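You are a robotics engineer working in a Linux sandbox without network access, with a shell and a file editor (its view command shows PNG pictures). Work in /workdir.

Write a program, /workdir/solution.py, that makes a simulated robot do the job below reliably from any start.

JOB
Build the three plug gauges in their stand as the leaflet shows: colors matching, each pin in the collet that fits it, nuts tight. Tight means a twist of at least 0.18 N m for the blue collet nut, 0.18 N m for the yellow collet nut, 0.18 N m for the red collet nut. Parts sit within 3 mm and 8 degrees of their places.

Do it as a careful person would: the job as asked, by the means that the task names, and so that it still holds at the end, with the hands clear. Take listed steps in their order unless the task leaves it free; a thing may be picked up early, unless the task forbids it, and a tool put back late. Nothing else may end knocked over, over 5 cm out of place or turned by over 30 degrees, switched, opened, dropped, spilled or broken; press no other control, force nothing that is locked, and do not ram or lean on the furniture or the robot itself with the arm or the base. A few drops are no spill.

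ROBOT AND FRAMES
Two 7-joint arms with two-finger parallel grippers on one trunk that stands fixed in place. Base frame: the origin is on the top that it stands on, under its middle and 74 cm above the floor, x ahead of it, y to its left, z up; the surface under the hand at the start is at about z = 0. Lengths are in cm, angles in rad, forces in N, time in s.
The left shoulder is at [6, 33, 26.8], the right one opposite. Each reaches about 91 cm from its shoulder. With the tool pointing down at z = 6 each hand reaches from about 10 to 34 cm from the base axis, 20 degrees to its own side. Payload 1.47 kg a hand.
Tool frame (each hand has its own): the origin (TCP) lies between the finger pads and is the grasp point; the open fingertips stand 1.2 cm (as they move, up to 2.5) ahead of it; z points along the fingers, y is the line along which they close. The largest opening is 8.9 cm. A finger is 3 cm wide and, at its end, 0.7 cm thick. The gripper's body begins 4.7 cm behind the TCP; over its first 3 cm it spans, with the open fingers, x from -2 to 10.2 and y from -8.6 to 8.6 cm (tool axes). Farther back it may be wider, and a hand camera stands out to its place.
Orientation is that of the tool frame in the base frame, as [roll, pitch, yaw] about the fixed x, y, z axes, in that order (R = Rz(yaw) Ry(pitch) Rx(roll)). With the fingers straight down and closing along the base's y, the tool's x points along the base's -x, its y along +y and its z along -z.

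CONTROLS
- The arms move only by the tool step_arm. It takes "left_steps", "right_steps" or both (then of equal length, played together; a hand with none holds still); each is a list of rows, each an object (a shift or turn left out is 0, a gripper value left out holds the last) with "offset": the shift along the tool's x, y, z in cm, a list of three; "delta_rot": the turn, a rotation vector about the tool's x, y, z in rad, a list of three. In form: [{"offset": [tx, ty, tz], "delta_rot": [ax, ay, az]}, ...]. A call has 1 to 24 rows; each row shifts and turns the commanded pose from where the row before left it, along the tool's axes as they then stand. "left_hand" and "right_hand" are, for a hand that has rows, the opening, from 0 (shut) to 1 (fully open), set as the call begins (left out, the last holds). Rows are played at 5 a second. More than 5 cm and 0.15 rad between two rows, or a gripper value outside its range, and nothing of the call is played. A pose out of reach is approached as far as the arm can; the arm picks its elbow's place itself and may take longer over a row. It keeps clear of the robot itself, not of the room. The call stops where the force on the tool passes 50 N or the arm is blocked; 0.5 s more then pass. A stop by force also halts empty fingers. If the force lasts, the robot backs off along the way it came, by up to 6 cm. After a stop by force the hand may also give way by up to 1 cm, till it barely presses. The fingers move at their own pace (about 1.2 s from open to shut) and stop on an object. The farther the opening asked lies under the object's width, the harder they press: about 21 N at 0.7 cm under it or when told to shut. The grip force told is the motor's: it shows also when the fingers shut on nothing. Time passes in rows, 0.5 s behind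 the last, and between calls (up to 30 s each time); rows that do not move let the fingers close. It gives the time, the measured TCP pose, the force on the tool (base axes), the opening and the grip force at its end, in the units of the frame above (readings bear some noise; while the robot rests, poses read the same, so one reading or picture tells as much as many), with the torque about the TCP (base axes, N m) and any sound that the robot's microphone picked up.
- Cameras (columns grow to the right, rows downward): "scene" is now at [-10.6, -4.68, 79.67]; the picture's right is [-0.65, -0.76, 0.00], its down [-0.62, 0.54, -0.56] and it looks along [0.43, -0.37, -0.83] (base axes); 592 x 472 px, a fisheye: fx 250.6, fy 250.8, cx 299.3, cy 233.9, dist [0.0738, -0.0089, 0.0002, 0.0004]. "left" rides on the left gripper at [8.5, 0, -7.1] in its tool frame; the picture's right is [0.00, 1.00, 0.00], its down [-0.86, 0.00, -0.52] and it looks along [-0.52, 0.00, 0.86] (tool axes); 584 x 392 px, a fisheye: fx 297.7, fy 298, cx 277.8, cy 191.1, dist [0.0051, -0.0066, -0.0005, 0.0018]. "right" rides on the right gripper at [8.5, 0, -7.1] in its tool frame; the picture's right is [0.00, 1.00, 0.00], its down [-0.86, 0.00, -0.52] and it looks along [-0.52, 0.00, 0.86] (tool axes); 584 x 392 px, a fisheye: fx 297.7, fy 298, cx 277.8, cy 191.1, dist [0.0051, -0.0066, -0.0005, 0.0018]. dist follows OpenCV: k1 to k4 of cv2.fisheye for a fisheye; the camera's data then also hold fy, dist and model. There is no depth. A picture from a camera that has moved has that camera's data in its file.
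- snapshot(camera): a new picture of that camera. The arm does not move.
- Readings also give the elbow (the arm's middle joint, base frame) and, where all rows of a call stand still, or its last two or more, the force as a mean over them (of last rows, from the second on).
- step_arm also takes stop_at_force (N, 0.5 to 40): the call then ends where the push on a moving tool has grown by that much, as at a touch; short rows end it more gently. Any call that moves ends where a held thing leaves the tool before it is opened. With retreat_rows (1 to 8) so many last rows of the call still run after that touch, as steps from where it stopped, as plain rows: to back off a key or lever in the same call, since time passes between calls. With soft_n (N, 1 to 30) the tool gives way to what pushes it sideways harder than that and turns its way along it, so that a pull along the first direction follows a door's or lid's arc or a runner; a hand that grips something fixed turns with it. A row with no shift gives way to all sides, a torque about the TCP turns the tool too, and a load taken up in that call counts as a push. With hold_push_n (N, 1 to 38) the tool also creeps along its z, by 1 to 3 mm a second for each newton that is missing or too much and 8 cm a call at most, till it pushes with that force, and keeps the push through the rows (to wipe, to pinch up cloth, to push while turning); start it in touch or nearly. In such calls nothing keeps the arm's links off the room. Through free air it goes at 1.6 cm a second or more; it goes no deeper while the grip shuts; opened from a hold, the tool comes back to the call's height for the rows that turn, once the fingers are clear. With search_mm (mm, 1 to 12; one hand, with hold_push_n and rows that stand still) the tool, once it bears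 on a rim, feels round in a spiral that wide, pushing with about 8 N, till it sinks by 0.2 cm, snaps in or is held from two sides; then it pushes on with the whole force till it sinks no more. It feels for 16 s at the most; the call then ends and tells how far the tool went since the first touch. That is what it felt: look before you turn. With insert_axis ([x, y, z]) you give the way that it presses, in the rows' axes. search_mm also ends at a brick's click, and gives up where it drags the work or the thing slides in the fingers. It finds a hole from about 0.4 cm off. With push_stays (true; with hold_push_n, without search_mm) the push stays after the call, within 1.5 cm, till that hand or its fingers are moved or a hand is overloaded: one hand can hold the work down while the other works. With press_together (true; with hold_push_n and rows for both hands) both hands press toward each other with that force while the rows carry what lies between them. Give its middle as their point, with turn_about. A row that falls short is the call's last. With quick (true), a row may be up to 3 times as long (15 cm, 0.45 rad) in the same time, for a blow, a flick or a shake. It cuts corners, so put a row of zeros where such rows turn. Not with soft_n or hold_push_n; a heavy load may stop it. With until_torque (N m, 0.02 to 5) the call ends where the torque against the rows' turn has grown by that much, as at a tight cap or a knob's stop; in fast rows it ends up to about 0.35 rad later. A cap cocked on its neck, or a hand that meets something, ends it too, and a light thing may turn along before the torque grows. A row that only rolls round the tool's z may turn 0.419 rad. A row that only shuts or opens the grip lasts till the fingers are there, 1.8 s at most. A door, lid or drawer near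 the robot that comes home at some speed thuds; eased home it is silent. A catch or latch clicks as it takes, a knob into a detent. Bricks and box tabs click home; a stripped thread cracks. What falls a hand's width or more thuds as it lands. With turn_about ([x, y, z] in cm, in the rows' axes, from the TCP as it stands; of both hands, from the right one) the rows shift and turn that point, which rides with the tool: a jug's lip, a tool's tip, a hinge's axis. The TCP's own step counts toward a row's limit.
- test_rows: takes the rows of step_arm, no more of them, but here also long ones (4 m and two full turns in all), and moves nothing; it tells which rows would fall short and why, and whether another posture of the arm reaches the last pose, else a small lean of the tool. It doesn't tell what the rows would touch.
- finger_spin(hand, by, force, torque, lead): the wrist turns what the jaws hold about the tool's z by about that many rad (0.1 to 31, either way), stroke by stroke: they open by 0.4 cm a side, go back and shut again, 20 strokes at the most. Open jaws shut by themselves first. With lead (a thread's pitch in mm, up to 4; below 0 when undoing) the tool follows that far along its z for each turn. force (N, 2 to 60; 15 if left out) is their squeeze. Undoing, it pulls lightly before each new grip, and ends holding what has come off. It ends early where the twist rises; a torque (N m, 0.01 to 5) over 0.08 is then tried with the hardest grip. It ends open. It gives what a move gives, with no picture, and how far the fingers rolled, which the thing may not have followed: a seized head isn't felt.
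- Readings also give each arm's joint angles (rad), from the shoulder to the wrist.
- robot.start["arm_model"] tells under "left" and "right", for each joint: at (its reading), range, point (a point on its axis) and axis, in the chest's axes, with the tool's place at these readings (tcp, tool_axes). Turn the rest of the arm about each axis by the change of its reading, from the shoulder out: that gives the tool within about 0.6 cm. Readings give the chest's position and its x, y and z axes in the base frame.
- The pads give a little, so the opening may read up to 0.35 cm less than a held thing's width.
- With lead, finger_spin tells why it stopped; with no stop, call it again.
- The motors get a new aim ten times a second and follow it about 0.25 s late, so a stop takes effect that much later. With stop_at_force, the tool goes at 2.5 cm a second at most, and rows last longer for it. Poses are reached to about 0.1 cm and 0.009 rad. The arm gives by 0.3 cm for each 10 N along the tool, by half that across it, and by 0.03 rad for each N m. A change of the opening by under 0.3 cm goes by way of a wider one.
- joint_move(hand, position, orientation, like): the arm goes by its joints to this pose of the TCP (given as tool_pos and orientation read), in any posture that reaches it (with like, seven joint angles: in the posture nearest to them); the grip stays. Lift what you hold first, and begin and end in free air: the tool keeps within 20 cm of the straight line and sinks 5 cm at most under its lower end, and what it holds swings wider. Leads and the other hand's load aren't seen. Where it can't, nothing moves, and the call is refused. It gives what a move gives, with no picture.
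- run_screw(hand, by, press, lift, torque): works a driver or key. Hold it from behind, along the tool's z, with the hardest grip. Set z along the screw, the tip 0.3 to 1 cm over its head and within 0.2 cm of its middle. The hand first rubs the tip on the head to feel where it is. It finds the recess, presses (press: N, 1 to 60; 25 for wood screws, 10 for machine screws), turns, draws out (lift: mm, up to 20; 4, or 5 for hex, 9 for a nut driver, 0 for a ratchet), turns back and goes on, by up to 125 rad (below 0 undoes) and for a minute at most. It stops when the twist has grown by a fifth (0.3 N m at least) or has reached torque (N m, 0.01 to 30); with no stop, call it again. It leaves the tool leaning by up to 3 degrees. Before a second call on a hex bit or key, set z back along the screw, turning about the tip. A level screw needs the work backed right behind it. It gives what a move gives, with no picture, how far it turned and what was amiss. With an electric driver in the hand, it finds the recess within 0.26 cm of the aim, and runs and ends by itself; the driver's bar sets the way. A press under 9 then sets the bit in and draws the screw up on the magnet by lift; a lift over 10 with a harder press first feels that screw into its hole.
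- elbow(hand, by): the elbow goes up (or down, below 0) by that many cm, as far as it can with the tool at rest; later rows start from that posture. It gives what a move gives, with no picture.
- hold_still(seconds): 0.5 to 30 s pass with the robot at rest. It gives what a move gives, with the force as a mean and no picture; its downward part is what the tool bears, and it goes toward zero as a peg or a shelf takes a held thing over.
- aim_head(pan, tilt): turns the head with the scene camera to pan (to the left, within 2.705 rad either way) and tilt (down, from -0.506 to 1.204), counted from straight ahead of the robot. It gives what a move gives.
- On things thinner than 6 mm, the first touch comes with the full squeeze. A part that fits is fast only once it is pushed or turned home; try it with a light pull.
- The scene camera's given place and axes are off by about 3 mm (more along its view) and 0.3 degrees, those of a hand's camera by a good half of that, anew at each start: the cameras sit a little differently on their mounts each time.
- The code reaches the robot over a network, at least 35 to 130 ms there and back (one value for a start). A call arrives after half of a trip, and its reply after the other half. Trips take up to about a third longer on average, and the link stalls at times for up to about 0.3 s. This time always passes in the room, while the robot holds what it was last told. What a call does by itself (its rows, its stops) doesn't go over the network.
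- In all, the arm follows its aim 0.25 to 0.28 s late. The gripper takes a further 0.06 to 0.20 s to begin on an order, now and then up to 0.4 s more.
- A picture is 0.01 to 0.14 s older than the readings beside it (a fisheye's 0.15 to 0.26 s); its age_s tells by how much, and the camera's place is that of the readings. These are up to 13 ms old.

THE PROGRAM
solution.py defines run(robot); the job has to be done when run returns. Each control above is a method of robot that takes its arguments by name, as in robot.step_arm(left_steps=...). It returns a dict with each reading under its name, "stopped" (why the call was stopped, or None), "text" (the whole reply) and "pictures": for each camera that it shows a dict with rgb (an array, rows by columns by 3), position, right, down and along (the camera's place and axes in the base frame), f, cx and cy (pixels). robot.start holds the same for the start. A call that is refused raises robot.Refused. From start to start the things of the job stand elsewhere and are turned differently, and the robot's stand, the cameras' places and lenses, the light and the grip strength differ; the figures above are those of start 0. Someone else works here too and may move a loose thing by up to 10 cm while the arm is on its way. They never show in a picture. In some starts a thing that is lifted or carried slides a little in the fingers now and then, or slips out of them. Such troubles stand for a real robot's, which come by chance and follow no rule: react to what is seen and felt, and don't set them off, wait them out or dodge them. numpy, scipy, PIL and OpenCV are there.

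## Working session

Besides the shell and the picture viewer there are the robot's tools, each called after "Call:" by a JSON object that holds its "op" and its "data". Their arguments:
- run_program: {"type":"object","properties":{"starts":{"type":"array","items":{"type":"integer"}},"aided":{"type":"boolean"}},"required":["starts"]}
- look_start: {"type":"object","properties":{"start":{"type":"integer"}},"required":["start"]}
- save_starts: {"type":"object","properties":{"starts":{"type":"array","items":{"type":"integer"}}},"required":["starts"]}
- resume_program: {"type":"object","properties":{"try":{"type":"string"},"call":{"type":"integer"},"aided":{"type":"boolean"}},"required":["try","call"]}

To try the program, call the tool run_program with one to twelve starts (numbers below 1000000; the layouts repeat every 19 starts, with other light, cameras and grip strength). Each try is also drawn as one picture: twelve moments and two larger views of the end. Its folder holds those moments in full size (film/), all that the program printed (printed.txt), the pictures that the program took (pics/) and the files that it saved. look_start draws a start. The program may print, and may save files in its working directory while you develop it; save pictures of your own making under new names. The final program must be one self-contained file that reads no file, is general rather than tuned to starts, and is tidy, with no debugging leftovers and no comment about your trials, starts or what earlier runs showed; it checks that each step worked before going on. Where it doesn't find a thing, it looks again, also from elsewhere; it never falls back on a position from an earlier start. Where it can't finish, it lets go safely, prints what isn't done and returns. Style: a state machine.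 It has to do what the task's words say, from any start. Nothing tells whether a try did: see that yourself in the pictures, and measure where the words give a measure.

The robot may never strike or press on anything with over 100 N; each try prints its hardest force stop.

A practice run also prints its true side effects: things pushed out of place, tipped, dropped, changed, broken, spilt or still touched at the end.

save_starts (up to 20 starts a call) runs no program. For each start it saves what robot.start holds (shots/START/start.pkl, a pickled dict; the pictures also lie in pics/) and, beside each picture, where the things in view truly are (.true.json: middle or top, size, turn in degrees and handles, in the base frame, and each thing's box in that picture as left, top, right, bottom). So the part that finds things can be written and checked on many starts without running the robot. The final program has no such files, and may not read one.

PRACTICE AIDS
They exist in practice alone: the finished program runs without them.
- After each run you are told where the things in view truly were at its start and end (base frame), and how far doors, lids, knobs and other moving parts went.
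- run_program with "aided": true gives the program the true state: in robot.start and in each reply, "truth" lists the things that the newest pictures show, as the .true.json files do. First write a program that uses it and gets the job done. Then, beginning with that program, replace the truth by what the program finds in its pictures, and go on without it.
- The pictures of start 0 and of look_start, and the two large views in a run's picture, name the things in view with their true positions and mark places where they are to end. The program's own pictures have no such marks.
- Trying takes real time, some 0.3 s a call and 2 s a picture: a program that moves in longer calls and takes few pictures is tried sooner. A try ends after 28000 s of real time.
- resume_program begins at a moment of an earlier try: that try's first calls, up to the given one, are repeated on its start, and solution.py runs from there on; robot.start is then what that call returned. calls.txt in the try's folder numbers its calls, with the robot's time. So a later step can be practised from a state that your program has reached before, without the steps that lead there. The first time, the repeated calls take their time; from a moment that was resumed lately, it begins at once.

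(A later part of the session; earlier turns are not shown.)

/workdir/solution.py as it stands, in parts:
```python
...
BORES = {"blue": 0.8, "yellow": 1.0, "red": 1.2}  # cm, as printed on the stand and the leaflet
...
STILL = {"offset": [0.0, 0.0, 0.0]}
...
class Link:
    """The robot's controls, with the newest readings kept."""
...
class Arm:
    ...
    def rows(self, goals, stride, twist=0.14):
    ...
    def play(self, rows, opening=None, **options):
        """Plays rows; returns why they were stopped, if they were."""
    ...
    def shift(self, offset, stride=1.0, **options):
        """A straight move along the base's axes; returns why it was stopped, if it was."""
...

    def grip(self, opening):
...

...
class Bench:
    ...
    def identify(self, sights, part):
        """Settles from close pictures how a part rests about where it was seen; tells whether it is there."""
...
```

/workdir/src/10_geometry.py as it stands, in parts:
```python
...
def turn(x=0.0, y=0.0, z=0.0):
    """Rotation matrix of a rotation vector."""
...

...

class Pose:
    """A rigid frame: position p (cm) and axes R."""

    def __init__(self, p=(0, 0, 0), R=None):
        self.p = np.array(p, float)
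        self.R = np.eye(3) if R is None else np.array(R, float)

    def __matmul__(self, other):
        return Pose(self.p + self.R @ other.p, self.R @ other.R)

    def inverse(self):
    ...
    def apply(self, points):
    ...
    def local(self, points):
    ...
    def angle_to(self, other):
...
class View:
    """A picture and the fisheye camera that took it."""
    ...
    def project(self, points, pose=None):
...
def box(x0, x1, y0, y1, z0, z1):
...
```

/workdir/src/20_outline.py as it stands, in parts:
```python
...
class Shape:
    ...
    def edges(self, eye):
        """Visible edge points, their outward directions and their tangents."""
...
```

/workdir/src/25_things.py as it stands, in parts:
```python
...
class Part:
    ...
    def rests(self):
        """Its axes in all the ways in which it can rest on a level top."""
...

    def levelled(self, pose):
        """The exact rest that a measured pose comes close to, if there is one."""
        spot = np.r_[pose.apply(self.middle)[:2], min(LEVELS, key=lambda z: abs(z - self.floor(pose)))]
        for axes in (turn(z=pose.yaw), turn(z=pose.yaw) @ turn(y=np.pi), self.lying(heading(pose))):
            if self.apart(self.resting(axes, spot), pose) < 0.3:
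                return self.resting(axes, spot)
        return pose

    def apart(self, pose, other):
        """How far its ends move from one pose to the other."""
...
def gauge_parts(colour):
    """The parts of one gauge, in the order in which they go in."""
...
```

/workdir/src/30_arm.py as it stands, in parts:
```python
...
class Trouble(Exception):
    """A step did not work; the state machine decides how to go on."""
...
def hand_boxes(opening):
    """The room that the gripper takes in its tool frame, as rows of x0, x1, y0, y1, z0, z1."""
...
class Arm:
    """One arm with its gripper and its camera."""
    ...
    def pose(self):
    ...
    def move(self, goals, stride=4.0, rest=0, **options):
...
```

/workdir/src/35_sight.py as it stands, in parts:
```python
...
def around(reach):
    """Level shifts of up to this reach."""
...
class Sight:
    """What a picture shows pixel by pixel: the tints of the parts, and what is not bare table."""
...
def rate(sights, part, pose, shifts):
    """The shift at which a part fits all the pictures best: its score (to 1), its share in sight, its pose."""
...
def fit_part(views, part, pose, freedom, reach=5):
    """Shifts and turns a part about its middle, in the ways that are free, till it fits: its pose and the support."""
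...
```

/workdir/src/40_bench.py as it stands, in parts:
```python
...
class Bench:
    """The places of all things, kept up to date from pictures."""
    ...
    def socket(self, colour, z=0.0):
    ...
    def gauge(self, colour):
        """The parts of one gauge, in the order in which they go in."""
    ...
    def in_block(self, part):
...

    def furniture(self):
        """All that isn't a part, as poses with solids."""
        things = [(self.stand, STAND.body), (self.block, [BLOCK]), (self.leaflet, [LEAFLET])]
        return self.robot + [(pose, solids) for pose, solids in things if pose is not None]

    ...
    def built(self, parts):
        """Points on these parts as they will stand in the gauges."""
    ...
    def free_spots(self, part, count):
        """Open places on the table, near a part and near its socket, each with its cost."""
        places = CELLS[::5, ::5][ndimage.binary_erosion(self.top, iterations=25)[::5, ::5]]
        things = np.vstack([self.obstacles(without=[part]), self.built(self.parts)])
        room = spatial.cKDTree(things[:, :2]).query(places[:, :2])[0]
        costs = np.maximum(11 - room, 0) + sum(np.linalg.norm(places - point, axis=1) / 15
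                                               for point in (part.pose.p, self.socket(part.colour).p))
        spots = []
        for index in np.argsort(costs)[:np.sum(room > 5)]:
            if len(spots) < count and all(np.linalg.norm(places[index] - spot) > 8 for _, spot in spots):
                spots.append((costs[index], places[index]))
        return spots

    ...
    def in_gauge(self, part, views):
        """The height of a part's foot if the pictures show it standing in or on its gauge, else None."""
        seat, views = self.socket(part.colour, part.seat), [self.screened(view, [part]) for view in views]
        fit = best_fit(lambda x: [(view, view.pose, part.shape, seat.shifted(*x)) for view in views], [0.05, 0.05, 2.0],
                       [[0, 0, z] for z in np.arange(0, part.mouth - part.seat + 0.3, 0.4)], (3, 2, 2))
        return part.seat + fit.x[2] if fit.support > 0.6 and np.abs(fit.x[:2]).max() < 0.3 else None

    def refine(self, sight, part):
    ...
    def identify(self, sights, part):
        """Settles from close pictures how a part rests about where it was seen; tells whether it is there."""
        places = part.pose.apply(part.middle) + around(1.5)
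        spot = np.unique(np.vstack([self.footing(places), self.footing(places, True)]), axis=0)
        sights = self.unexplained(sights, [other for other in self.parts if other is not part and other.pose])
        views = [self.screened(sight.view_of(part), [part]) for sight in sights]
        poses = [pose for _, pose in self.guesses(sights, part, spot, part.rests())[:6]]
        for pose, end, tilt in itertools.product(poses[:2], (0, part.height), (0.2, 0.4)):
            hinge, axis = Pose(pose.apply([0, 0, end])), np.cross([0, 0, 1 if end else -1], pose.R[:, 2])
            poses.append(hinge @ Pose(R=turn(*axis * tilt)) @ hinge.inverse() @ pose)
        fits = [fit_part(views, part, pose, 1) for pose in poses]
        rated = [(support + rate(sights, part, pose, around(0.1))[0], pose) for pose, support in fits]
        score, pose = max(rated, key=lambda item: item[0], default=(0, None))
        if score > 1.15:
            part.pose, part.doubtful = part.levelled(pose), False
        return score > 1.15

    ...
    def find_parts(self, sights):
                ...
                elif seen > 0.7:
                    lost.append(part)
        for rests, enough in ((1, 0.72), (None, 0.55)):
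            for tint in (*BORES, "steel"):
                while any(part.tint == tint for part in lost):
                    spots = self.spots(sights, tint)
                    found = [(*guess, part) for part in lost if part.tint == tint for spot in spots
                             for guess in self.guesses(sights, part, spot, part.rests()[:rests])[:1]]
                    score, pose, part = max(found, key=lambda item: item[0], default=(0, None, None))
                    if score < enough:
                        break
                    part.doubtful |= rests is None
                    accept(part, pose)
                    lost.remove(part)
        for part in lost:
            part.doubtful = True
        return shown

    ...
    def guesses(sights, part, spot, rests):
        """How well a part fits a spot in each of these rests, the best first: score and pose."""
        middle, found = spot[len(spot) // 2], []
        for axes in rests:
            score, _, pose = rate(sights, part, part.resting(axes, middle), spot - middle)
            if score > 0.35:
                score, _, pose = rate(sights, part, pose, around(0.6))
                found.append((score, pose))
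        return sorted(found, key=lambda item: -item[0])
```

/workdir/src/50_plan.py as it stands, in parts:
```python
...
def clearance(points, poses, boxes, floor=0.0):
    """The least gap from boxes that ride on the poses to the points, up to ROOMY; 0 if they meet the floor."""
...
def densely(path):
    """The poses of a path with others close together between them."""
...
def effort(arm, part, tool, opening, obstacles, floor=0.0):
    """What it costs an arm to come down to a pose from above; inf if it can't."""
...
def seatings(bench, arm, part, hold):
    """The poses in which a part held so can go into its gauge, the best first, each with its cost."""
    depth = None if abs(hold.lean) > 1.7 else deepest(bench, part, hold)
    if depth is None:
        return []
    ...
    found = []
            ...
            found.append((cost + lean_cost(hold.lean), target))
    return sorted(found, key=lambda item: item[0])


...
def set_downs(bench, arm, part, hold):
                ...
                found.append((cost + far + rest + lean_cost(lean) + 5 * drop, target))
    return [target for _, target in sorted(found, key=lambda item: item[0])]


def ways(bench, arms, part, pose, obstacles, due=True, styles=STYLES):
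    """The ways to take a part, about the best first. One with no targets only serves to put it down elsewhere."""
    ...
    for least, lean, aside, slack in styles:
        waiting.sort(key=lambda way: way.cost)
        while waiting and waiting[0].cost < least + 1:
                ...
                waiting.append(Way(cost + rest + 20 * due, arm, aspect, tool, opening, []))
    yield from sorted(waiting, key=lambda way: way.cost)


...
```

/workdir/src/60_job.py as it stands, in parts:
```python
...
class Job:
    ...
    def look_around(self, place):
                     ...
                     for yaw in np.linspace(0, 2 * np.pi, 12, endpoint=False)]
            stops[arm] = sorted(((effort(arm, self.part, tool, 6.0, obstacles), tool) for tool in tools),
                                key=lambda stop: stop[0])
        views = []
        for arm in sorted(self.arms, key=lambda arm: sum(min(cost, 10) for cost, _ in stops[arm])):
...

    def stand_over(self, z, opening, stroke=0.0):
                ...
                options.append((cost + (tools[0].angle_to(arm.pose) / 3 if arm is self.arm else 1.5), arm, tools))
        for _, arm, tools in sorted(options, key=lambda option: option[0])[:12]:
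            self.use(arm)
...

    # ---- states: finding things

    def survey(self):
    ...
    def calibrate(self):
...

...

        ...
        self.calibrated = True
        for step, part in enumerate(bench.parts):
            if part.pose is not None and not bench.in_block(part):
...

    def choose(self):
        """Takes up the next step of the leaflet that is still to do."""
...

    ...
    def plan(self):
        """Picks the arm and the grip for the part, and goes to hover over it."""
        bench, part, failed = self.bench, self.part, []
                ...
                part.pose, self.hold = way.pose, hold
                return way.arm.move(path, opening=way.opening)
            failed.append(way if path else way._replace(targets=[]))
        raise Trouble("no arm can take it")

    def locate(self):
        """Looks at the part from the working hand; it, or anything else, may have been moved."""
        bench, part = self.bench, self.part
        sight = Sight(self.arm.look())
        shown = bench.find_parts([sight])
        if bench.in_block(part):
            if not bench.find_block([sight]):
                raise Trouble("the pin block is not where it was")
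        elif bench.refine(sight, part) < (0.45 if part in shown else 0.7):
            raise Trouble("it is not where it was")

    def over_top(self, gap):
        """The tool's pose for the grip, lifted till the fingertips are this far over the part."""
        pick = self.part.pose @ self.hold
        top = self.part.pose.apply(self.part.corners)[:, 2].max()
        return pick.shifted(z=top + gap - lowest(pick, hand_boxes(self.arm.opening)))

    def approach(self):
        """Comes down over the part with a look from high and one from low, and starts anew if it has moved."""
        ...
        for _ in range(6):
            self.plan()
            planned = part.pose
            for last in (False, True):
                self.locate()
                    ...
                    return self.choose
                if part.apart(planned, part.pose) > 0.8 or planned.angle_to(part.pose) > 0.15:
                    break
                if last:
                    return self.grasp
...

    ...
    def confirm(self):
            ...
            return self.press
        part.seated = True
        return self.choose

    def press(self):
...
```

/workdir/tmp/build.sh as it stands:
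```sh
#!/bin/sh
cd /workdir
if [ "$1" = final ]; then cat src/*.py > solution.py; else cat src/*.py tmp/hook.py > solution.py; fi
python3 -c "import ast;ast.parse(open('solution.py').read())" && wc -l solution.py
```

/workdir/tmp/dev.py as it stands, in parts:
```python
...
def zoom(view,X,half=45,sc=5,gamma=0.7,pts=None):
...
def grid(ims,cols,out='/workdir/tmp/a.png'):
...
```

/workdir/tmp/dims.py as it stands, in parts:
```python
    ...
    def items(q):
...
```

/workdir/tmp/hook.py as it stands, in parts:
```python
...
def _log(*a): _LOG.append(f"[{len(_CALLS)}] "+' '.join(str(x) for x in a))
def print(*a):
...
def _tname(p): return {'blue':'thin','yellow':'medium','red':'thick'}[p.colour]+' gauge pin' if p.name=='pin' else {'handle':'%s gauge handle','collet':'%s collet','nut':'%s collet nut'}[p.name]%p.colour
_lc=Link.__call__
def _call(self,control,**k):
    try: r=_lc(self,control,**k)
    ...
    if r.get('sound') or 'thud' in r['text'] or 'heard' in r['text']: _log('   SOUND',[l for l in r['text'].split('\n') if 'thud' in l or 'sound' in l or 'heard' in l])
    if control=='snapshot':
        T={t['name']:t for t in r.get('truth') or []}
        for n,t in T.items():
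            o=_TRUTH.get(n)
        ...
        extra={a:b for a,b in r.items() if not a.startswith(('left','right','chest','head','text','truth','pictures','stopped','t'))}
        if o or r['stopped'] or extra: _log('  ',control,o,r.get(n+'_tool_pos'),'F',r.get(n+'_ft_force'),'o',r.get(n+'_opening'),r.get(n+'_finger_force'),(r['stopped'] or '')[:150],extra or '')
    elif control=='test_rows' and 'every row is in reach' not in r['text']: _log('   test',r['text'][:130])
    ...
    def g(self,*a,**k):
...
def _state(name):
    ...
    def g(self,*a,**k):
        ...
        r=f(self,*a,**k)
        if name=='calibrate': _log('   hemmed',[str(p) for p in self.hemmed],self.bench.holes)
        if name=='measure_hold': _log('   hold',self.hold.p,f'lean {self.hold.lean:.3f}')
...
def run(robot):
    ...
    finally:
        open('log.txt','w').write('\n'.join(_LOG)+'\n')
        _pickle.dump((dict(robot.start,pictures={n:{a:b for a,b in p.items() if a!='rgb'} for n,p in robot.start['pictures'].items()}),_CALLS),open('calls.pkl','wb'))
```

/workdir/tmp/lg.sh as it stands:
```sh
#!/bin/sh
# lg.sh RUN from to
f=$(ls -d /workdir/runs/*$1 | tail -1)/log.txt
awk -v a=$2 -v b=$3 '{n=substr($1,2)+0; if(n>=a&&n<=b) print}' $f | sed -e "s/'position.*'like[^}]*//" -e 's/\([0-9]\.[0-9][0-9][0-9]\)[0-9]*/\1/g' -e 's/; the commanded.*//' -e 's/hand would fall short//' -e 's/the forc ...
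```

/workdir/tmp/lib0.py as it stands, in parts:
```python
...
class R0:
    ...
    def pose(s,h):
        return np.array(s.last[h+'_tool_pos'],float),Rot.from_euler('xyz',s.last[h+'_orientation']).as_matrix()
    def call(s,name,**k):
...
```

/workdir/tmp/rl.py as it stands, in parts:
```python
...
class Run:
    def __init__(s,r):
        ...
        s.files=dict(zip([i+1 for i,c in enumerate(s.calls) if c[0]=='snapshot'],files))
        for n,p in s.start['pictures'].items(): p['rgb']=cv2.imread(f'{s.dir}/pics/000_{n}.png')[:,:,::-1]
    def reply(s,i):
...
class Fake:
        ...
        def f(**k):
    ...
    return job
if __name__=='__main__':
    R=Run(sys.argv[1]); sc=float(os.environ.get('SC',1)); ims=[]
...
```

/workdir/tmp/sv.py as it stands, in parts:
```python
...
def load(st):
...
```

View /workdir/tmp/a.png

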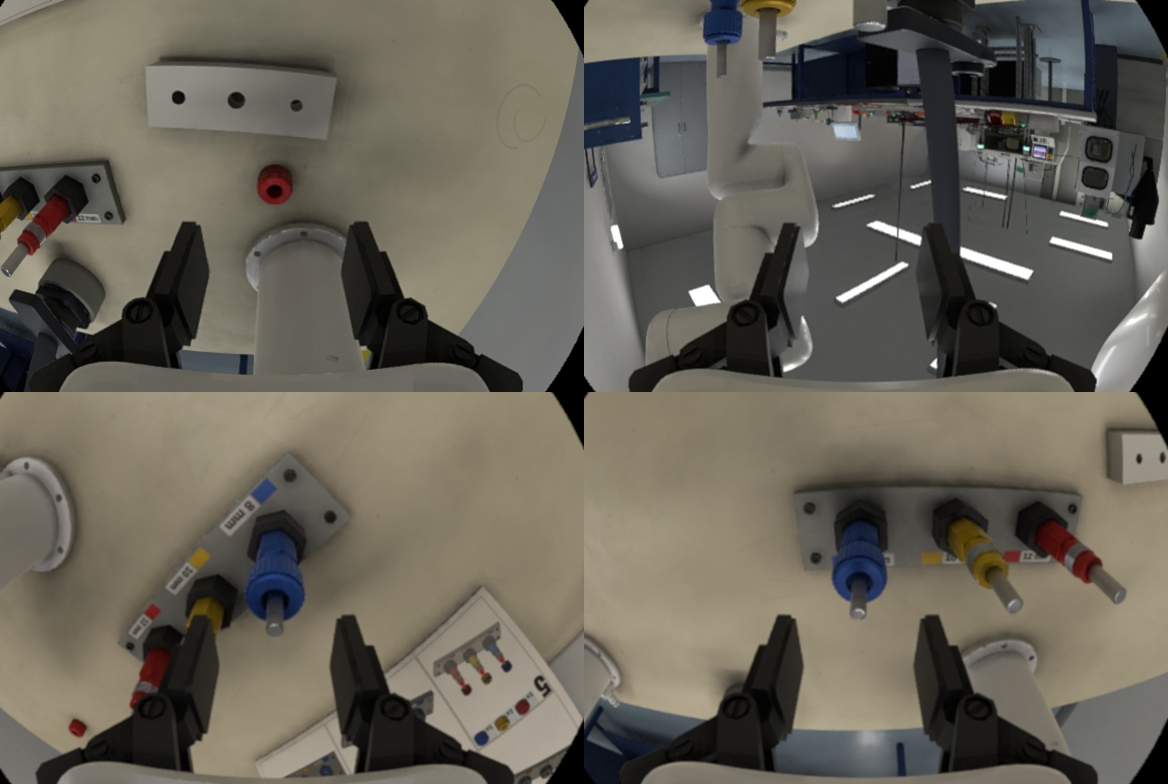

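```bash
cd /workdir; cat > tmp/t30.py <<'E'
exec(open('/workdir/tmp/rl.py').read().split("if __name__")[0])
def view_at(R,i,mount=None):
    c,k,r=R.calls[i-1]; n=k['camera']; rd=R.calls[i-2][2]
    v=View(R.reply(i)['pictures'][n]); 
    v.tool=Pose(rd[n+'_tool_pos'],Rotation.from_euler('xyz',rd[n+'_orientation']).as_matrix())
    fingers = hand_boxes(rd[n+'_opening'])[:9] + [-0.1, 0.1, -0.03, 0.03, -0.1, 0.1]
    v.blockers=[(v.tool,[box(*l) for l in fingers])]
    return v
if __name__=='__main__':
    R=Run('017_start39'); v=view_at(R,893); s=Sight(v)
    part=gauge_parts('red')[3]
    spot=np.array([17.3,-30.1,0])+around(1.5)
    G=Bench.guesses([s],part,spot,part.rests())
    for sc,p in G[:8]:
        q,sup=fit_part([v],part,p,1); q2,sup2=fit_part([v],part,p,[1,1,0,0,0,1])
        print(f'{sc:.2f}',p.apply(part.middle),p.R[:,2],'->',q.apply(part.middle),q.R[:,2],f'{sup:.2f} {rate([s],part,q,around(.1))[0]:.2f} | {sup2:.2f} {rate([s],part,q2,around(.1))[0]:.2f}')
    ims=[]
    for sc,p in G[:3]:
        q,sup=fit_part([v],part,p,1)
        pts=v.project(q.apply(part.shape.edges(q.local(v.pose.p))[0])); ims.append(zoom(v,[17.3,-30.1,1.1],28,7,pts=pts[::2]))
    grid(ims,3)
E
python3 tmp/t30.py
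```

```text
1.00 [ 17.3  -30.1    1.11] [0. 0. 1.] -> [ 17.294 -29.896   1.097] [-0.023  0.002  1.   ] 0.97 1.00 | 0.93 1.00
1.00 [ 17.3  -30.1    1.11] [ 0.  0. -1.] -> [ 17.439 -29.903   1.065] [ 0.003  0.003 -1.   ] 0.78 1.00 | 0.78 1.00
1.00 [ 17.6   -29.92    1.575] [0.924 0.383 0.   ] -> [ 17.693 -29.857   1.559] [0.951 0.31  0.016] 0.40 1.00 | 0.35 1.00
1.00 [ 17.6   -29.92    1.575] [-0.707  0.707  0.   ] -> [ 17.675 -30.115   1.574] [-0.754  0.657  0.001] 0.40 0.95 | 0.40 0.95
1.00 [ 17.6   -29.8     1.575] [-0.924  0.383  0.   ] -> [ 17.693 -29.974   1.563] [-0.976  0.217 -0.012] 0.47 1.00 | 0.47 1.00
1.00 [ 17.6   -30.1     1.575] [-1.  0.  0.] -> [ 17.748 -29.909   1.567] [-1.     0.021  0.013] 0.48 1.00 | 0.47 1.00
1.00 [ 17.6   -29.98    1.575] [-0.924 -0.383  0.   ] -> [ 17.691 -29.832   1.554] [-0.979 -0.206 -0.013] 0.47 1.00 | 0.46 1.00
1.00 [ 17.6   -29.98    1.575] [ 0.924 -0.383  0.   ] -> [ 17.697 -29.986   1.558] [ 0.95  -0.312  0.016] 0.46 1.00 | 0.47 1.00
```

View /workdir/tmp/a.png

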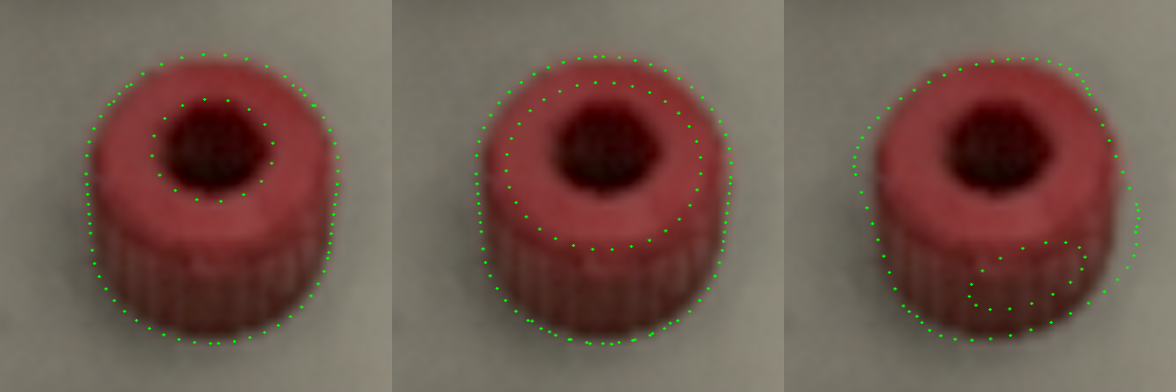

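```bash
cd /workdir; for d in runs/016* runs/017*; do echo $d $(stat -c %y $d/log.txt | cut -c12-19) $(ls -tr $d/pics | head -1) $(stat -c %y $d/pics/$(ls -tr $d/pics | head -1) | cut -c12-19) $(ls $d/pics/*.png | wc -l); done; cat tmp/dr.py; cat tmp/t23.py
```

```text
runs/016_start47 21:17:09 553_left.png 00:00:00 77
runs/017_start38 22:11:12 551_right.png 00:00:00 78
runs/017_start39 22:35:36 978_right.png 00:00:00 161
runs/017_start46 22:11:40 563_right.png 00:00:00 78
runs/017_start49 22:18:03 725_left.png 00:00:00 107
runs/017_start52 22:14:56 644_right.png 00:00:00 89
runs/017_start54 22:15:21 693_right.png 00:00:00 104
exec(open('/workdir/tmp/sv.py').read())
def tname(p): return {'blue':'thin','yellow':'medium','red':'thick'}[p.colour]+' gauge pin' if p.name=='pin' else {'handle':'%s gauge handle','collet':'%s collet','nut':'%s collet nut'}[p.name]%p.colour
DR={int(re.search(r'start(\d+)',d).group(1)):pickle.load(open(d,'rb')) for d in sorted(glob.glob('/workdir/runs/*/drops.pkl'))}
def dbench(st):
    D=DR[st]; b=Bench([(6,33),(6,-33)]); b.stand=Pose(*D['stand']); b.block=Pose(*D['block']); b.leaflet=Pose(*D['leaflet']); b.sockets=D['sockets']; b.top=D['top']; return b
def closes(st):
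    out={}
    for s in DR[st]['shots']:
        if s['tag']=='close': out.setdefault(s['part'],[]).append(s)
    return out
PN={str(p):p for p in Bench([]).parts}
exec(open('/workdir/tmp/dr.py').read())
import time
ims=[]; LOG=[]
_f=fit_part
def fit_part(v,p,pose,fr):
    r=_f(v,p,pose,fr); LOG.append((r[1],r[0])); return r
rng=np.random.default_rng(0)
for st in DR:
    for n,S in closes(st).items():
        b=dbench(st); p=[q for q in b.parts if str(q)==n][0]; t=S[-1]['truth'][tname(p)]
        V=[mkview(s) for s in S]; SS=[Sight(v) for v in V]; LOG.clear()
        p.pose=Pose(np.array(t['centre'])-p.middle+rng.uniform(-.5,.5,3)); t0=time.time()
        ok=b.identify(SS,p); dt=time.time()-t0
        U=b.unexplained(SS,[])
        sc=sorted([(s+rate(U,p,q,around(.1))[0],s,q) for s,q in LOG],key=lambda a:-a[0])
        other=[a for a in sc if a[2].R[:,2]@sc[0][2].R[:,2]<.7 and not(p.name=='pin' and a[2].R[:,2]@sc[0][2].R[:,2]<-.7)]
        mv=np.linalg.norm(np.subtract(S[0]['truth'][tname(p)]['centre'],t['centre']))
        print(st,f'{n:14}',len(V),ok,np.round(p.pose.apply(p.middle)-t['centre'],2),'tilt',t['tilt'],round(np.degrees(np.arccos(np.clip(p.pose.R[2,2],-1,1)))),'best',sc and np.round(sc[0][:2],2),'other',other and np.round(other[0][:2],2),f'moved {mv:.1f} {dt:.1f}s')
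        v=V[-1]; pts=v.project(p.pose.apply(p.shape.edges(p.pose.local(v.pose.p))[0][::2]))
        im=zoom(v,t['centre'],half=55,sc=2,gamma=.8,pts=pts if ok else None); cv2.putText(im,f"{st} {n} {t['tilt']}",(2,12),0,.45,(0,255,0),1); ims.append(im)
grid(ims,8)
```

```bash
cd /workdir; python3 - <<'E'
s=open('tmp/hook.py').read()
s=s.replace("""    if control=='snapshot':
        T=""","""    if control=='snapshot':
        _STATES[len(_CALLS)]=_dump(j)
        T=""")
s=s.replace("_lc=Link.__call__\n","""_STATES={}
def _pp(p): return None if p is None else (p.p.copy(),p.R.copy())
def _dump(j):
    b=j.bench; f=_sys._getframe(2); stack=[]
    while f: stack.append(f.f_code.co_name); f=f.f_back
    return dict(stand=_pp(b.stand),block=_pp(b.block),leaflet=_pp(b.leaflet),sockets=dict(b.sockets),holes=dict(b.holes),clutter=b.clutter,top=b.top,
        parts=[(_pp(p.pose),p.seated,p.held,p.doubtful) for p in b.parts],part=j.part and str(j.part),hold=_pp(j.hold),mounts={a.name:_pp(a.mount) for a in j.arms},
        stack=[n for n in stack if hasattr(Job,n)],readings={k:v for k,v in j.link.readings.items() if k not in('pictures','text','truth')})
_lc=Link.__call__
""")
s=s.replace("""        open('log.txt','w')""","""        _pickle.dump(_STATES,open('states.pkl','wb'))
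        open('log.txt','w')""")
open('tmp/hook.py','w').write(s)
E
tmp/build.sh; cp solution.py tmp/sol017.py
cat > tmp/redump.py <<'E'
import os,sys,tempfile,shutil
exec(open('/workdir/tmp/rl.py').read().split("if __name__")[0])
for r in sys.argv[1:]:
    R=Run(r); G={}; exec(open('/workdir/tmp/sol017.py').read(),G); d=tempfile.mkdtemp(); os.chdir(d)
    try: G['run'](Fake(R))
    except End as e: print(r,'END',e)
    shutil.copy('states.pkl',R.dir+'/states.pkl')
E
(OMP_NUM_THREADS=1 python3 tmp/redump.py 017_start39 017_start38 017_start46 > tmp/rd1.txt 2>&1 &  OMP_NUM_THREADS=1 python3 tmp/redump.py 016_start47 017_start54 017_start49 017_start52 > tmp/rd2.txt 2>&1; wait); grep -h "END\|All\|Error" tmp/rd1.txt tmp/rd2.txt
```

```text
1864 solution.py
[1216] All three gauges are built and their nuts are tight.
[502] All three gauges are built and their nuts are tight.
[515] All three gauges are built and their nuts are tight.
[504] All three gauges are built and their nuts are tight.
[645] All three gauges are built and their nuts are tight.
[673] All three gauges are built and their nuts are tight.
[597] All three gauges are built and their nuts are tight.
```

```bash
cd /workdir; cat > tmp/st.py <<'E'
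exec(open('/workdir/tmp/rl.py').read().split("if __name__")[0])
def tname(p): return {'blue':'thin','yellow':'medium','red':'thick'}[p.colour]+' gauge pin' if p.name=='pin' else {'handle':'%s gauge handle','collet':'%s collet','nut':'%s collet nut'}[p.name]%p.colour
_RS={}
def getrun(r):
    if r not in _RS: R=Run(r); R.states=pickle.load(open(R.dir+'/states.pkl','rb')); _RS[r]=R
    return _RS[r]
def PP(a): return None if a is None else Pose(*a)
def bench_at(r,i):
    S=getrun(r).states[i]; b=Bench([np.array([6.,33]),np.array([6.,-33])])
    for k in('stand','block','leaflet'): setattr(b,k,PP(S[k]))
    for k in('sockets','holes','clutter','top'): setattr(b,k,copy.copy(S[k]))
    for p,(q,s,h,d) in zip(b.parts,S['parts']): p.pose,p.seated,p.held,p.doubtful=PP(q),s,h,d
    return b,next((p for p in b.parts if str(p)==S['part']),None)
def view_at(r,i):
    R=getrun(r); S=R.states[i]; n=R.calls[i-1][1]['camera']; rd=S['readings']; pic=R.reply(i)['pictures'][n]
    if n=='scene': return View(pic)
    tool=Pose(rd[n+'_tool_pos'],Rotation.from_euler('xyz',rd[n+'_orientation']).as_matrix())
    v=View(pic,tool@PP(S['mounts'][n])); v.tool=tool; v.opening=rd[n+'_opening']
    fingers = hand_boxes(rd[n+'_opening'])[:9] + [-0.1, 0.1, -0.03, 0.03, -0.1, 0.1]
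    v.blockers=[(v.tool,[box(*l) for l in fingers])]
    return v
def truth_at(r,i): return {t['name']:t for t in getrun(r).calls[i-1][2].get('truth') or []}
def shots(r,*names): return [i for i,S in getrun(r).states.items() if any(n in S['stack'] for n in names)]
def arms_at(r,i):
    R=getrun(r); link=Link(Fake(R)); arms=[Arm(link,n) for n in('left','right')]; link.readings=R.states[i]['readings']
    for a in arms: a.mount=PP(R.states[i]['mounts'][a.name])
    return arms
ALL=sorted(os.path.basename(os.path.dirname(f)) for f in glob.glob('/workdir/runs/*/states.pkl'))
E
python3 - <<'E'
s=open('src/40_bench.py').read()
s=s.replace("[[0, 0, z] for z in np.arange(0, part.mouth - part.seat + 0.3, 0.4)], (3, 2, 2))","[[0, 0, z] for z in np.arange(-0.45, part.mouth - part.seat + 0.3, 0.45)], (3, 2, 2))")
open('src/40_bench.py','w').write(s)
E
cat > tmp/t31.py <<'E'
exec(open('/workdir/tmp/st.py').read())
last=[None]; _b=best_fit
def best_fit(*a,**k): last[0]=_b(*a,**k); return last[0]
res=collections.defaultdict(list)
for r in ALL:
    for i in shots(r,'confirm','tighten'):
        b,p=bench_at(r,i); v=view_at(r,i); g=b.gauge(p.colour); s=Sight(v)
        z=b.in_gauge(p,[v]); f=last[0]; res[p.name,'in'].append((round(f.support,2),round(f.seen,2),round(f.x[2],2),round(rate([s],p,b.socket(p.colour,p.seat+f.x[2]),around(.1))[0],2)))
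        p.seated=True
        if p.name!='nut':
            q=g[g.index(p)+1]; b.in_gauge(q,[v]); f=last[0]; res[q.name,'out'].append((round(f.support,2),round(f.seen,2),round(f.x[2],2),round(rate([s],q,b.socket(q.colour,q.seat+f.x[2]),around(.1))[0],2)))
    for i in shots(r,'calibrate')[::2]:
        b,_=bench_at(r,i); v=view_at(r,i); q=b.parts[i%3]; b.in_gauge(q,[v]); f=last[0]; res[q.name,'out'].append((round(f.support,2),round(f.seen,2),round(f.x[2],2),round(rate([Sight(v)],q,b.socket(q.colour,q.seat+f.x[2]),around(.1))[0],2)))
for k,v in sorted(res.items()):
    v=np.array(v); o=np.argsort(v[:,0]*(1 if k[1]=='in' else -1)); print(k,len(v),'median',np.median(v,0),'worst',v[o[:5]].tolist(),'tint',v[:,3].min(),v[:,3].max())
E
python3 tmp/t31.py
```

```text
('collet', 'out') 21 median [ 0.26  0.62 -0.25  0.53] worst [[0.4, 0.55, -0.76, 0.53], [0.39, 0.59, -0.72, 0.53], [0.39, 0.56, -0.84, 0.56], [0.36, 0.76, -0.12, 0.3], [0.34, 0.75, 0.27, 0.35]] tint 0.26 0.71
('handle', 'in') 21 median [ 0.85  0.78 -0.02  0.91] worst [[0.76, 0.78, 0.04, 0.91], [0.78, 0.78, -0.02, 0.85], [0.78, 0.78, -0.02, 0.91], [0.78, 0.77, -0.06, 0.97], [0.79, 0.78, -0.02, 0.81]] tint 0.74 0.97
('handle', 'out') 28 median [ 0.2    0.715 -0.3    0.   ] worst [[0.32, 0.69, -0.62, -0.09], [0.31, 0.71, -0.16, 0.0], [0.29, 0.74, -0.35, 0.0], [0.29, 0.69, -0.62, 0.11], [0.24, 0.71, -0.19, 0.0]] tint -0.09 0.21
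('nut', 'in') 43 median [ 0.81  0.89 -0.4   0.83] worst [[0.4, 0.1, 1.38, 0.0], [0.66, 0.9, -0.03, 0.83], [0.69, 0.89, -0.02, 0.83], [0.69, 0.9, 0.0, 0.83], [0.7, 0.9, -0.02, 0.83]] tint 0.0 0.87
('nut', 'out') 21 median [ 0.24  0.88 -0.53  0.19] worst [[0.33, 0.9, -0.69, 0.29], [0.29, 0.9, -0.68, 0.24], [0.29, 0.87, -0.43, 0.13], [0.28, 0.87, -0.51, 0.19], [0.27, 0.89, 0.23, 0.01]] tint -0.08 0.29
('pin', 'in') 21 median [ 0.89  0.51 -0.09  0.65] worst [[0.69, 0.49, -0.29, 0.42], [0.76, 0.53, -0.08, 0.45], [0.79, 0.5, -0.27, 0.6], [0.8, 0.51, -0.06, 0.57], [0.82, 0.53, -0.04, 0.58]] tint 0.42 0.71
```

```bash
cd /workdir; python3 - <<'E'
s=open('src/40_bench.py').read()
s=s.replace("""        return part.seat + fit.x[2] if fit.support > 0.6 and np.abs(fit.x[:2]).max() < 0.3 else None
""","""        there = fit.support > 0.55 and fit.seen > 0.2 and np.abs(fit.x[:2]).max() < 0.3
        return part.seat + fit.x[2] if there else None
""")
a=s.index("        poses = [pose for _, pose in self.guesses(sights, part, spot, part.rests())[:6]]"); b=s.index("        if score > 1.15:")
s=s[:a]+'''
        def rated(poses, bias=0.0):
            fits = [fit_part(views, part, pose, 1) for pose in poses]
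            return [(support + rate(sights, part, pose, around(0.1))[0] + bias, pose) for pose, support in fits]

        guesses = self.guesses(sights, part, spot, part.rests())
        found = rated(pose for rank, (score, pose) in enumerate(guesses) if rank < 6 or score > guesses[0][0] - 0.05)
        for _, pose in best_first(found)[:2]:
            found += rated(part.propped(pose), -0.05)
        score, pose = best_first(found + [(0, None)])[0]
'''+s[b:]
s=s.replace("""        return sorted(found, key=lambda item: -item[0])
""","""        return best_first(found)
""")
s=s.replace("""                    score, pose, part = max(found, key=lambda item: item[0], default=(0, None, None))
""","""                    score, pose, part = best_first(found + [(0, None, None)])[0]
""")
s=s.replace("""        costs = np.maximum(11 - room, 0) + sum(np.linalg.norm(places - point, axis=1) / 15
                                               for point in (part.pose.p, self.socket(part.colour).p))
""","""        way = sum(np.linalg.norm(places - point, axis=1) for point in (part.pose.p, self.socket(part.colour).p))
        costs = np.maximum(11 - room, 0) + np.maximum(22 - places[:, 0], 0) / 3 + way / 15
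""")
s=s.replace("""    def furniture(self):""","""    def loose(self):
        \"\"\"The parts that stand or lie about.\"\"\"
        return [part for part in self.parts if part.pose and not (part.seated or part.held or self.in_block(part))]

    def furniture(self):""")
open('src/40_bench.py','w').write(s)

s=open('src/10_geometry.py').read()
s=s.replace('''class Pose:
''','''def best_first(items):
    """Tuples that begin with a score, the highest first."""
    return sorted(items, key=lambda item: -item[0])


def cheapest_first(items):
    """Tuples that begin with a cost, the lowest first."""
    return sorted(items, key=lambda item: item[0])


class Pose:
''',1)
open('src/10_geometry.py','w').write(s)

s=open('src/25_things.py').read()
s=s.replace('''    def levelled(self, pose):''','''    def propped(self, pose):
        """This pose with either end raised, as if that lay on something."""
        for end, tilt in itertools.product((0, self.height), (0.2, 0.4)):
            hinge, axis = Pose(pose.apply([0, 0, end])), np.cross([0, 0, 1 if end else -1], pose.R[:, 2])
            yield hinge @ Pose(R=turn(*axis * tilt)) @ hinge.inverse() @ pose

    def levelled(self, pose):''')
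open('src/25_things.py','w').write(s)

s=open('src/50_plan.py').read()
s=s.replace("    return sorted(found, key=lambda item: item[0])\n","    return cheapest_first(found)\n")
s=s.replace("for _, target in sorted(found, key=lambda item: item[0])]","for _, target in cheapest_first(found)]")
s=s.replace("waiting.sort(key=lambda way: way.cost)","waiting = cheapest_first(waiting)")
s=s.replace("yield from sorted(waiting, key=lambda way: way.cost)","yield from cheapest_first(waiting)")
open('src/50_plan.py','w').write(s)

s=open('src/60_job.py').read()
s=s.replace("""            stops[arm] = sorted(((effort(arm, self.part, tool, 6.0, obstacles), tool) for tool in tools),
                                key=lambda stop: stop[0])
""","""            stops[arm] = cheapest_first((effort(arm, self.part, tool, 6.0, obstacles), tool) for tool in tools)
""")
s=s.replace("in sorted(options, key=lambda option: option[0])[:12]:","in cheapest_first(options)[:12]:")
a=s.index("        for step, part in enumerate(bench.parts):"); b=s.index("    def choose(self):")
s=s[:a]+'''        for part in bench.loose():
            step = bench.parts.index(part)
            if self.toil(part, bench.parts[:step], bench.parts[:step]) > max(14, self.toil(part) + 3):
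                self.hemmed.append(part)
        return self.choose

'''+s[b:]
s=s.replace('''    # ---- states: finding things
''','''    def toil(self, part, gone=(), built=()):
        """How hard it would be to lift a part, with some parts gone from their places and some built in."""
        obstacles = np.vstack([self.bench.obstacles(without=[part, *gone]), self.bench.built(built)])
        return next(ways(self.bench, self.arms, part, part.pose, obstacles, due=False), [np.inf])[0]

    # ---- states: finding things
''')
s=s.replace('''        """Picks the arm and the grip for the part, and goes to hover over it."""''','''        """Picks the arm and the grip for the part, and goes to hover over it; tells whether there is a way."""''')
s=s.replace('''                return way.arm.move(path, opening=way.opening)
            failed.append(way if path else way._replace(targets=[]))
        raise Trouble("no arm can take it")
''','''                way.arm.move(path, opening=way.opening)
                return True
            failed.append(way if path else way._replace(targets=[]))
        return False

    def make_room(self):
        """For a part that no arm can take: has the loose parts beside it moved first."""
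        part = self.part
        near = sorted((other for other in self.bench.loose() if other is not part and other not in self.hemmed),
                      key=lambda other: np.linalg.norm(other.pose.p - part.pose.p))[:3]
        if part in self.hemmed:
            self.hemmed.remove(part)
            return self.choose
        if np.isfinite(self.toil(part, near)):
            toil = self.toil(part)
            for other in near:
                if np.linalg.norm(other.pose.p - part.pose.p) < 14 and self.toil(part, [*self.hemmed, other]) <= toil:
                    self.hemmed.append(other)
                    part.setbacks += 1
                    return self.choose
        raise Trouble("no arm can take it")
''')
s=s.replace('''            self.plan()
            planned = part.pose
''','''            if not self.plan():
                return self.make_room
            planned = part.pose
''')
s=s.replace('''                if part.apart(planned, part.pose) > 0.8 or planned.angle_to(part.pose) > 0.15:
                    break
''','''                pick, things = part.pose @ self.hold, self.bench.obstacles(without=[part])
                free = clearance(things, densely([pick, self.arm.pose]), hand_boxes(self.arm.opening), -1.0) > 0.05
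                if not free or part.apart(planned, part.pose) > 0.8 or planned.angle_to(part.pose) > 0.15:
                    break
''')
s=s.replace('''        part.seated = True
        return self.choose
''','''        part.seated, part.tried = True, []
        return self.choose
''')
open('src/60_job.py','w').write(s)
E
grep -h "_hand': 0.0}" runs/01[67]*/log.txt | grep -o "o [01]\.[0-9]* " | sort | uniq -c | awk '{printf "%s×%s ",$3,$1}'; grep -n "def make_room" -A20 src/60_job.py
```

```text
0.0×31 0.01×2 0.02×8 0.03×2 0.77×1 0.78×1 0.79×1 0.8×1 0.81×1 0.82×1 0.83×1 0.97×1 0.99×2 1.0×3 1.02×1 1.16×1 1.18×2 1.2×2 1.21×2 1.97×1 225:    def make_room(self):
226-        """For a part that no arm can take: has the loose parts beside it moved first."""
227-        part = self.part
228-        near = sorted((other for other in self.bench.loose() if other is not part and other not in self.hemmed),
229-                      key=lambda other: np.linalg.norm(other.pose.p - part.pose.p))[:3]
230-        if part in self.hemmed:
231-            self.hemmed.remove(part)
232-            return self.choose
233-        if np.isfinite(self.toil(part, near)):
234-            toil = self.toil(part)
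235-            for other in near:
236-                if np.linalg.norm(other.pose.p - part.pose.p) < 14 and self.toil(part, [*self.hemmed, other]) <= toil:
237-                    self.hemmed.append(other)
238-                    part.setbacks += 1
239-                    return self.choose
240-        raise Trouble("no arm can take it")
241-
242-    def locate(self):
243-        """Looks at the part from the working hand; it, or anything else, may have been moved."""
244-        bench, part = self.bench, self.part
245-        sight = Sight(self.arm.look())
```

```bash
cd /workdir; python3 - <<'E'
s=open('src/60_job.py').read()
a=s.index("    def make_room(self):"); b=s.index("    def locate(self):")
s=s[:a]+'''    def make_room(self):
        """For a part that no arm can take: has a loose part beside it moved first, if that helps."""
        part = self.part
        gaps = {other: np.linalg.norm(other.pose.p - part.pose.p) for other in self.bench.loose()}
        near = [other for other, gap in gaps.items() if other is not part and gap < 15 and other.setbacks < 2]
        if part in self.hemmed:
            self.hemmed.remove(part)
        elif near and self.toil(part, near) < self.toil(part):
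            self.hemmed.append(min(near, key=lambda other: (self.toil(part, [other]), gaps[other])))
        else:
            raise Trouble("no arm can take it")
        part.setbacks += 1
        return self.choose

'''+s[b:]
open('src/60_job.py','w').write(s)
E
cat > tmp/hook_inject.py <<'E'


# ---- DEV: own drops, to practise the recovery
_rng=[None]; _todo=[None]
_move=Arm.move
def _mv(self,goals,stride=4.0,rest=0,**o):
    j=_J[0]; f=_sys._getframe(2).f_code.co_name if _sys._getframe(1).f_code.co_name=='travel' else ''
    if _rng[0] is None:
        _rng[0]=np.random.default_rng(int(abs(np.sum(j.link.robot.start['pictures']['scene']['position']))*1000))
        _todo[0]=[f"{_rng[0].choice(list(BORES))} {n}" for n in _KINDS]
    if f=='carry' and str(j.part) in _todo[0] and j.part not in j.hemmed:
        _todo[0].remove(str(j.part)); rows=self.rows(goals,stride); k=int(_rng[0].uniform(*_SHARE)*len(rows))
        if k: self.play(rows[:k])
        _log('DROP',j.part,k,'of',len(rows),(self.pose@j.hold.inverse()).p); _bi.print('DROP',j.part,(self.pose@j.hold.inverse()).p)
        self.play(rows[k:k+3]+[STILL]*3,opening=self.opening+1.5); self.shift([0,0,9],stride=3); self.grip(0.0)
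        raise Trouble('dropped on purpose')
    return _move(self,goals,stride,rest,**o)
Arm.move=_mv
_KINDS=['handle','collet','pin','nut']; _SHARE=(0.1,1.0)
E
cat > tmp/build.sh <<'E'
#!/bin/sh
cd /workdir
if [ "$1" = final ]; then cat src/*.py > solution.py; elif [ "$1" = inject ]; then cat src/*.py tmp/hook.py tmp/hook_inject.py > solution.py; else cat src/*.py tmp/hook.py > solution.py; fi
python3 -c "import ast;ast.parse(open('solution.py').read())" && wc -l solution.py; python3 -m pyflakes solution.py 2>/dev/null | head
E
tmp/build.sh inject
cat > tmp/t32.py <<'E'
exec(open('/workdir/tmp/st.py').read())
import time
for r in ALL:
    I=shots(r,'examine'); groups=[]
    for i in I:
        if groups and i-groups[-1][-1]<9: groups[-1].append(i)
        else: groups.append([i])
    for g in groups:
        b,p=bench_at(r,g[-1]); t=truth_at(r,g[-1]).get(tname(p))
        if not t or p.pose is None: continue
        t0=time.time(); ok=b.identify([Sight(view_at(r,i)) for i in g],p)
        print(r,g,p,ok,np.round(p.pose.apply(p.middle)-t['centre'],2),t['tilt'],round(np.degrees(np.arccos(np.clip(p.pose.R[2,2],-1,1)))),f'{time.time()-t0:.1f}s')
E
python3 tmp/t32.py; sed -i 's/^def fit_part(v,p,pose,fr):/def fit_part(v,p,pose,fr):/' tmp/t23.py; python3 tmp/t23.py | cut -c1-110
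cat > tmp/t33.py <<'E'
exec(open('/workdir/tmp/st.py').read())
import time
for r in ALL:
    i=shots(r,'locate')[0]; b,_=bench_at(r,i); j=Job.__new__(Job); j.bench=b; j.arms=arms_at(r,i); t0=time.time()
    print(r,[(str(p),round(j.toil(p,b.parts[:b.parts.index(p)],b.parts[:b.parts.index(p)]),1),round(j.toil(p),1)) for p in b.loose() if j.toil(p,b.parts[:b.parts.index(p)],b.parts[:b.parts.index(p)])>5])
E
python3 tmp/t33.py
```

```text
1927 solution.py
017_start39 [107, 111] red nut True [-0.04 -0.   -0.09] 0 0 0.8s
017_start39 [174, 178] red nut True [-0.04 -0.01 -0.09] 0 0 0.8s
017_start39 [634] blue nut True [-0.05  0.03 -0.09] 0 0 0.6s
017_start39 [658, 662] blue nut True [ 0.02  0.04 -0.09] 0 0 0.9s
017_start39 [830, 835, 839] yellow nut True [ 0.02 -0.05 -0.09] 0 0 1.7s
017_start39 [893] red nut True [-0.01 -0.01 -0.09] 0 0 0.8s
017_start39 [1015, 1019, 1023] red nut True [-0.05 -0.06  0.02] 114 112 1.1s
017_start39 [1086, 1091] red nut True [ 0.06  0.02 -0.02] 90 90 0.9s
017_start39 [1188, 1193, 1197] red nut False [-0.07  0.09 -0.04] 0 0 0.2s
017_start49 [530, 534, 539] red nut True [ 0.05  0.03 -0.09] 0 0 1.4s
017_start49 [618, 622, 627] red nut True [ 0.01 -0.03 -0.09] 0 0 1.1s
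017_start52 [537, 541] red nut True [ 0.03  0.02 -0.09] 0 0 0.8s
017_start54 [105, 110, 114] blue handle True [-0.06 -0.04  0.  ] 0 0 1.5s
017_start54 [530, 534, 539] blue nut False [0.02 0.02 0.46] 0 0 0.2s
45 blue handle    3 True [ 0.02  0.01 -0.  ] tilt 0 0 best [1.89 0.89] other [1.56 0.56] moved 0.0 1.1s
45 yellow handle  3 True [ 0.01  0.03 -0.  ] tilt 0 0 best [1.84 0.84] other [1.52 0.54] moved 0.0 1.4s
45 red handle     3 True [-0.03 -0.   -0.01] tilt 90 90 best [1.86 0.86] other [1.45 0.47] moved 0.0 1.1s
45 blue collet    3 True [ 0.02  0.05 -0.04] tilt 83 83 best [1.96 0.96] other [1.3  0.42] moved 0.0 0.7s
45 yellow collet  3 True [-0.02  0.01 -0.04] tilt 83 83 best [1.88 0.89] other [1.33 0.48] moved 0.0 0.7s
45 red collet     3 True [-0.05  0.05 -0.06] tilt 0 0 best [1.93 0.93] other [1.39 0.39] moved 0.0 0.7s
45 blue pin       3 True [-0.05  0.05  0.  ] tilt 90 90 best [1.89 0.94] other [0.67 0.28] moved 0.0 0.7s
45 yellow pin     3 True [-0.05 -0.04  0.01] tilt 66 66 best [1.53 0.63] other [1.03 0.33] moved 0.0 0.7s
45 red pin        3 True [ 0.03 -0.01  0.  ] tilt 90 90 best [1.6  0.75] other [] moved 0.0 0.7s
45 blue nut       3 True [ 0.04 -0.01  0.08] tilt 90 90 best [1.87 0.87] other [1.62 0.62] moved 0.0 0.9s
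47 blue handle    3 True [ 0.01  0.01 -0.  ] tilt 0 0 best [1.93 0.93] other [1.59 0.59] moved 0.0 1.1s
47 yellow handle  3 True [0.   0.01 0.  ] tilt 0 0 best [1.72 0.8 ] other [1.67 0.67] moved 0.0 1.4s
47 blue collet    3 True [-0.04 -0.03 -0.06] tilt 180 180 best [2. 1.] other [1.38 0.38] moved 0.0 0.7s
47 yellow collet  3 True [-0.04 -0.02  0.06] tilt 83 83 best [1.73 0.77] other [1.29 0.42] moved 0.0 0.8s
47 red collet     3 True [-0.03 -0.02 -0.04] tilt 83 83 best [1.91 0.91] other [1.35 0.48] moved 0.0 1.1s
47 blue pin       3 True [ 0.06 -0.04 -0.03] tilt 0 0 best [1.3 0.8] other [] moved 0.0 0.5s
47 yellow pin     3 True [-0.03  0.01  0.03] tilt 103 102 best [1.58 0.79] other [] moved 0.0 0.7s
47 red pin        3 True [ 0.04 -0.06  0.  ] tilt 90 90 best [1.66 0.75] other [] moved 0.0 0.7s
47 blue nut       3 True [-0.03 -0.02 -0.09] tilt 180 180 best [1.81 0.86] other [1.45 0.45] moved 0.0 0.8s
47 yellow nut     3 False [ 0.3  -0.27 -0.45] tilt 0 0 best [1.04 0.33] other [0.99 0.36] moved 0.0 0.8s
47 red nut        3 True [-0.01 -0.01 -0.09] tilt 0 0 best [1.95 0.95] other [1.74 0.74] moved 0.0 0.8s
48 blue handle    3 True [-0.03 -0.02 -0.01] tilt 90 90 best [1.78 0.78] other [1.46 0.5 ] moved 0.0 1.1s
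48 yellow handle  3 True [-0.04 -0.02 -0.06] tilt 102 101 best [1.81 0.81] other [1.38 0.44] moved 0.0 1.2s
48 red handle     3 True [ 0.05  0.08 -0.01] tilt 91 90 best [1.77 0.77] other [1.41 0.46] moved 0.0 1.4s
48 blue collet    3 True [ 0.01 -0.   -0.04] tilt 83 83 best [1.83 0.83] other [1.34 0.42] moved 0.0 0.7s
48 yellow collet  3 True [-0.02 -0.01 -0.04] tilt 83 83 best [1.81 0.81] other [1.21 0.42] moved 0.0 0.7s
48 red collet     3 True [ 0.   -0.01 -0.06] tilt 0 0 best [1.93 0.93] other [1.39 0.4 ] moved 0.0 0.7s
48 blue pin       3 False [-0.    0.03  0.29] tilt 90 0 best [] other [] moved 0.0 0.3s
48 yellow pin     3 True [-0.03 -0.01  0.  ] tilt 90 90 best [1.86 0.86] other [] moved 0.0 0.6s
48 red pin        3 True [0.06 0.06 0.  ] tilt 90 90 best [1.72 0.74] other [] moved 0.0 0.6s
48 blue nut       3 True [-0.05 -0.05 -0.09] tilt 0 0 best [1.76 0.76] other [1.66 0.66] moved 0.0 0.9s
48 yellow nut     3 True [-0.07 -0.03 -0.02] tilt 90 90 best [1.89 0.89] other [1.53 0.53] moved 0.0 0.8s
48 red nut        3 True [-0.05  0.01 -0.09] tilt 0 0 best [1.89 0.89] other [1.72 0.72] moved 0.0 0.8s
50 blue handle    3 True [-0.01  0.04 -0.01] tilt 90 90 best [1.77 0.77] other [1.45 0.48] moved 0.0 1.3s
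50 yellow handle  3 True [ 0.03 -0.03  0.  ] tilt 0 0 best [1.88 0.88] other [1.58 0.61] moved 0.0 1.5s
50 red handle     3 True [-0.01 -0.03 -0.01] tilt 90 90 best [1.75 0.75] other [1.49 0.5 ] moved 0.0 1.2s
50 blue collet    3 True [-0.02 -0.07 -0.04] tilt 83 83 best [1.92 0.92] other [1.32 0.43] moved 0.0 0.7s
50 yellow collet  3 True [ 0.04  0.04 -0.04] tilt 83 83 best [1.82 0.83] other [1.34 0.42] moved 0.0 0.7s
50 yellow pin     3 True [ 0.06 -0.    0.  ] tilt 90 90 best [1.63 0.71] other [0.82 0.32] moved 0.0 0.7s
50 red pin        3 True [-0.    0.02  0.  ] tilt 90 90 best [1.47 0.72] other [0.74 0.3 ] moved 0.0 0.6s
50 blue nut       3 True [-0.08  0.02 -0.02] tilt 90 90 best [1.83 0.83] other [1.61 0.61] moved 0.0 0.8s
016_start47 []
017_start38 []
017_start39 [('yellow collet', np.float64(6.0), np.float64(5.9)), ('blue nut', inf, np.float64(5.7))]
017_start46 [('red nut', np.float64(5.1), np.float64(5.3))]
017_start49 []
017_start52 []
017_start54 []
```

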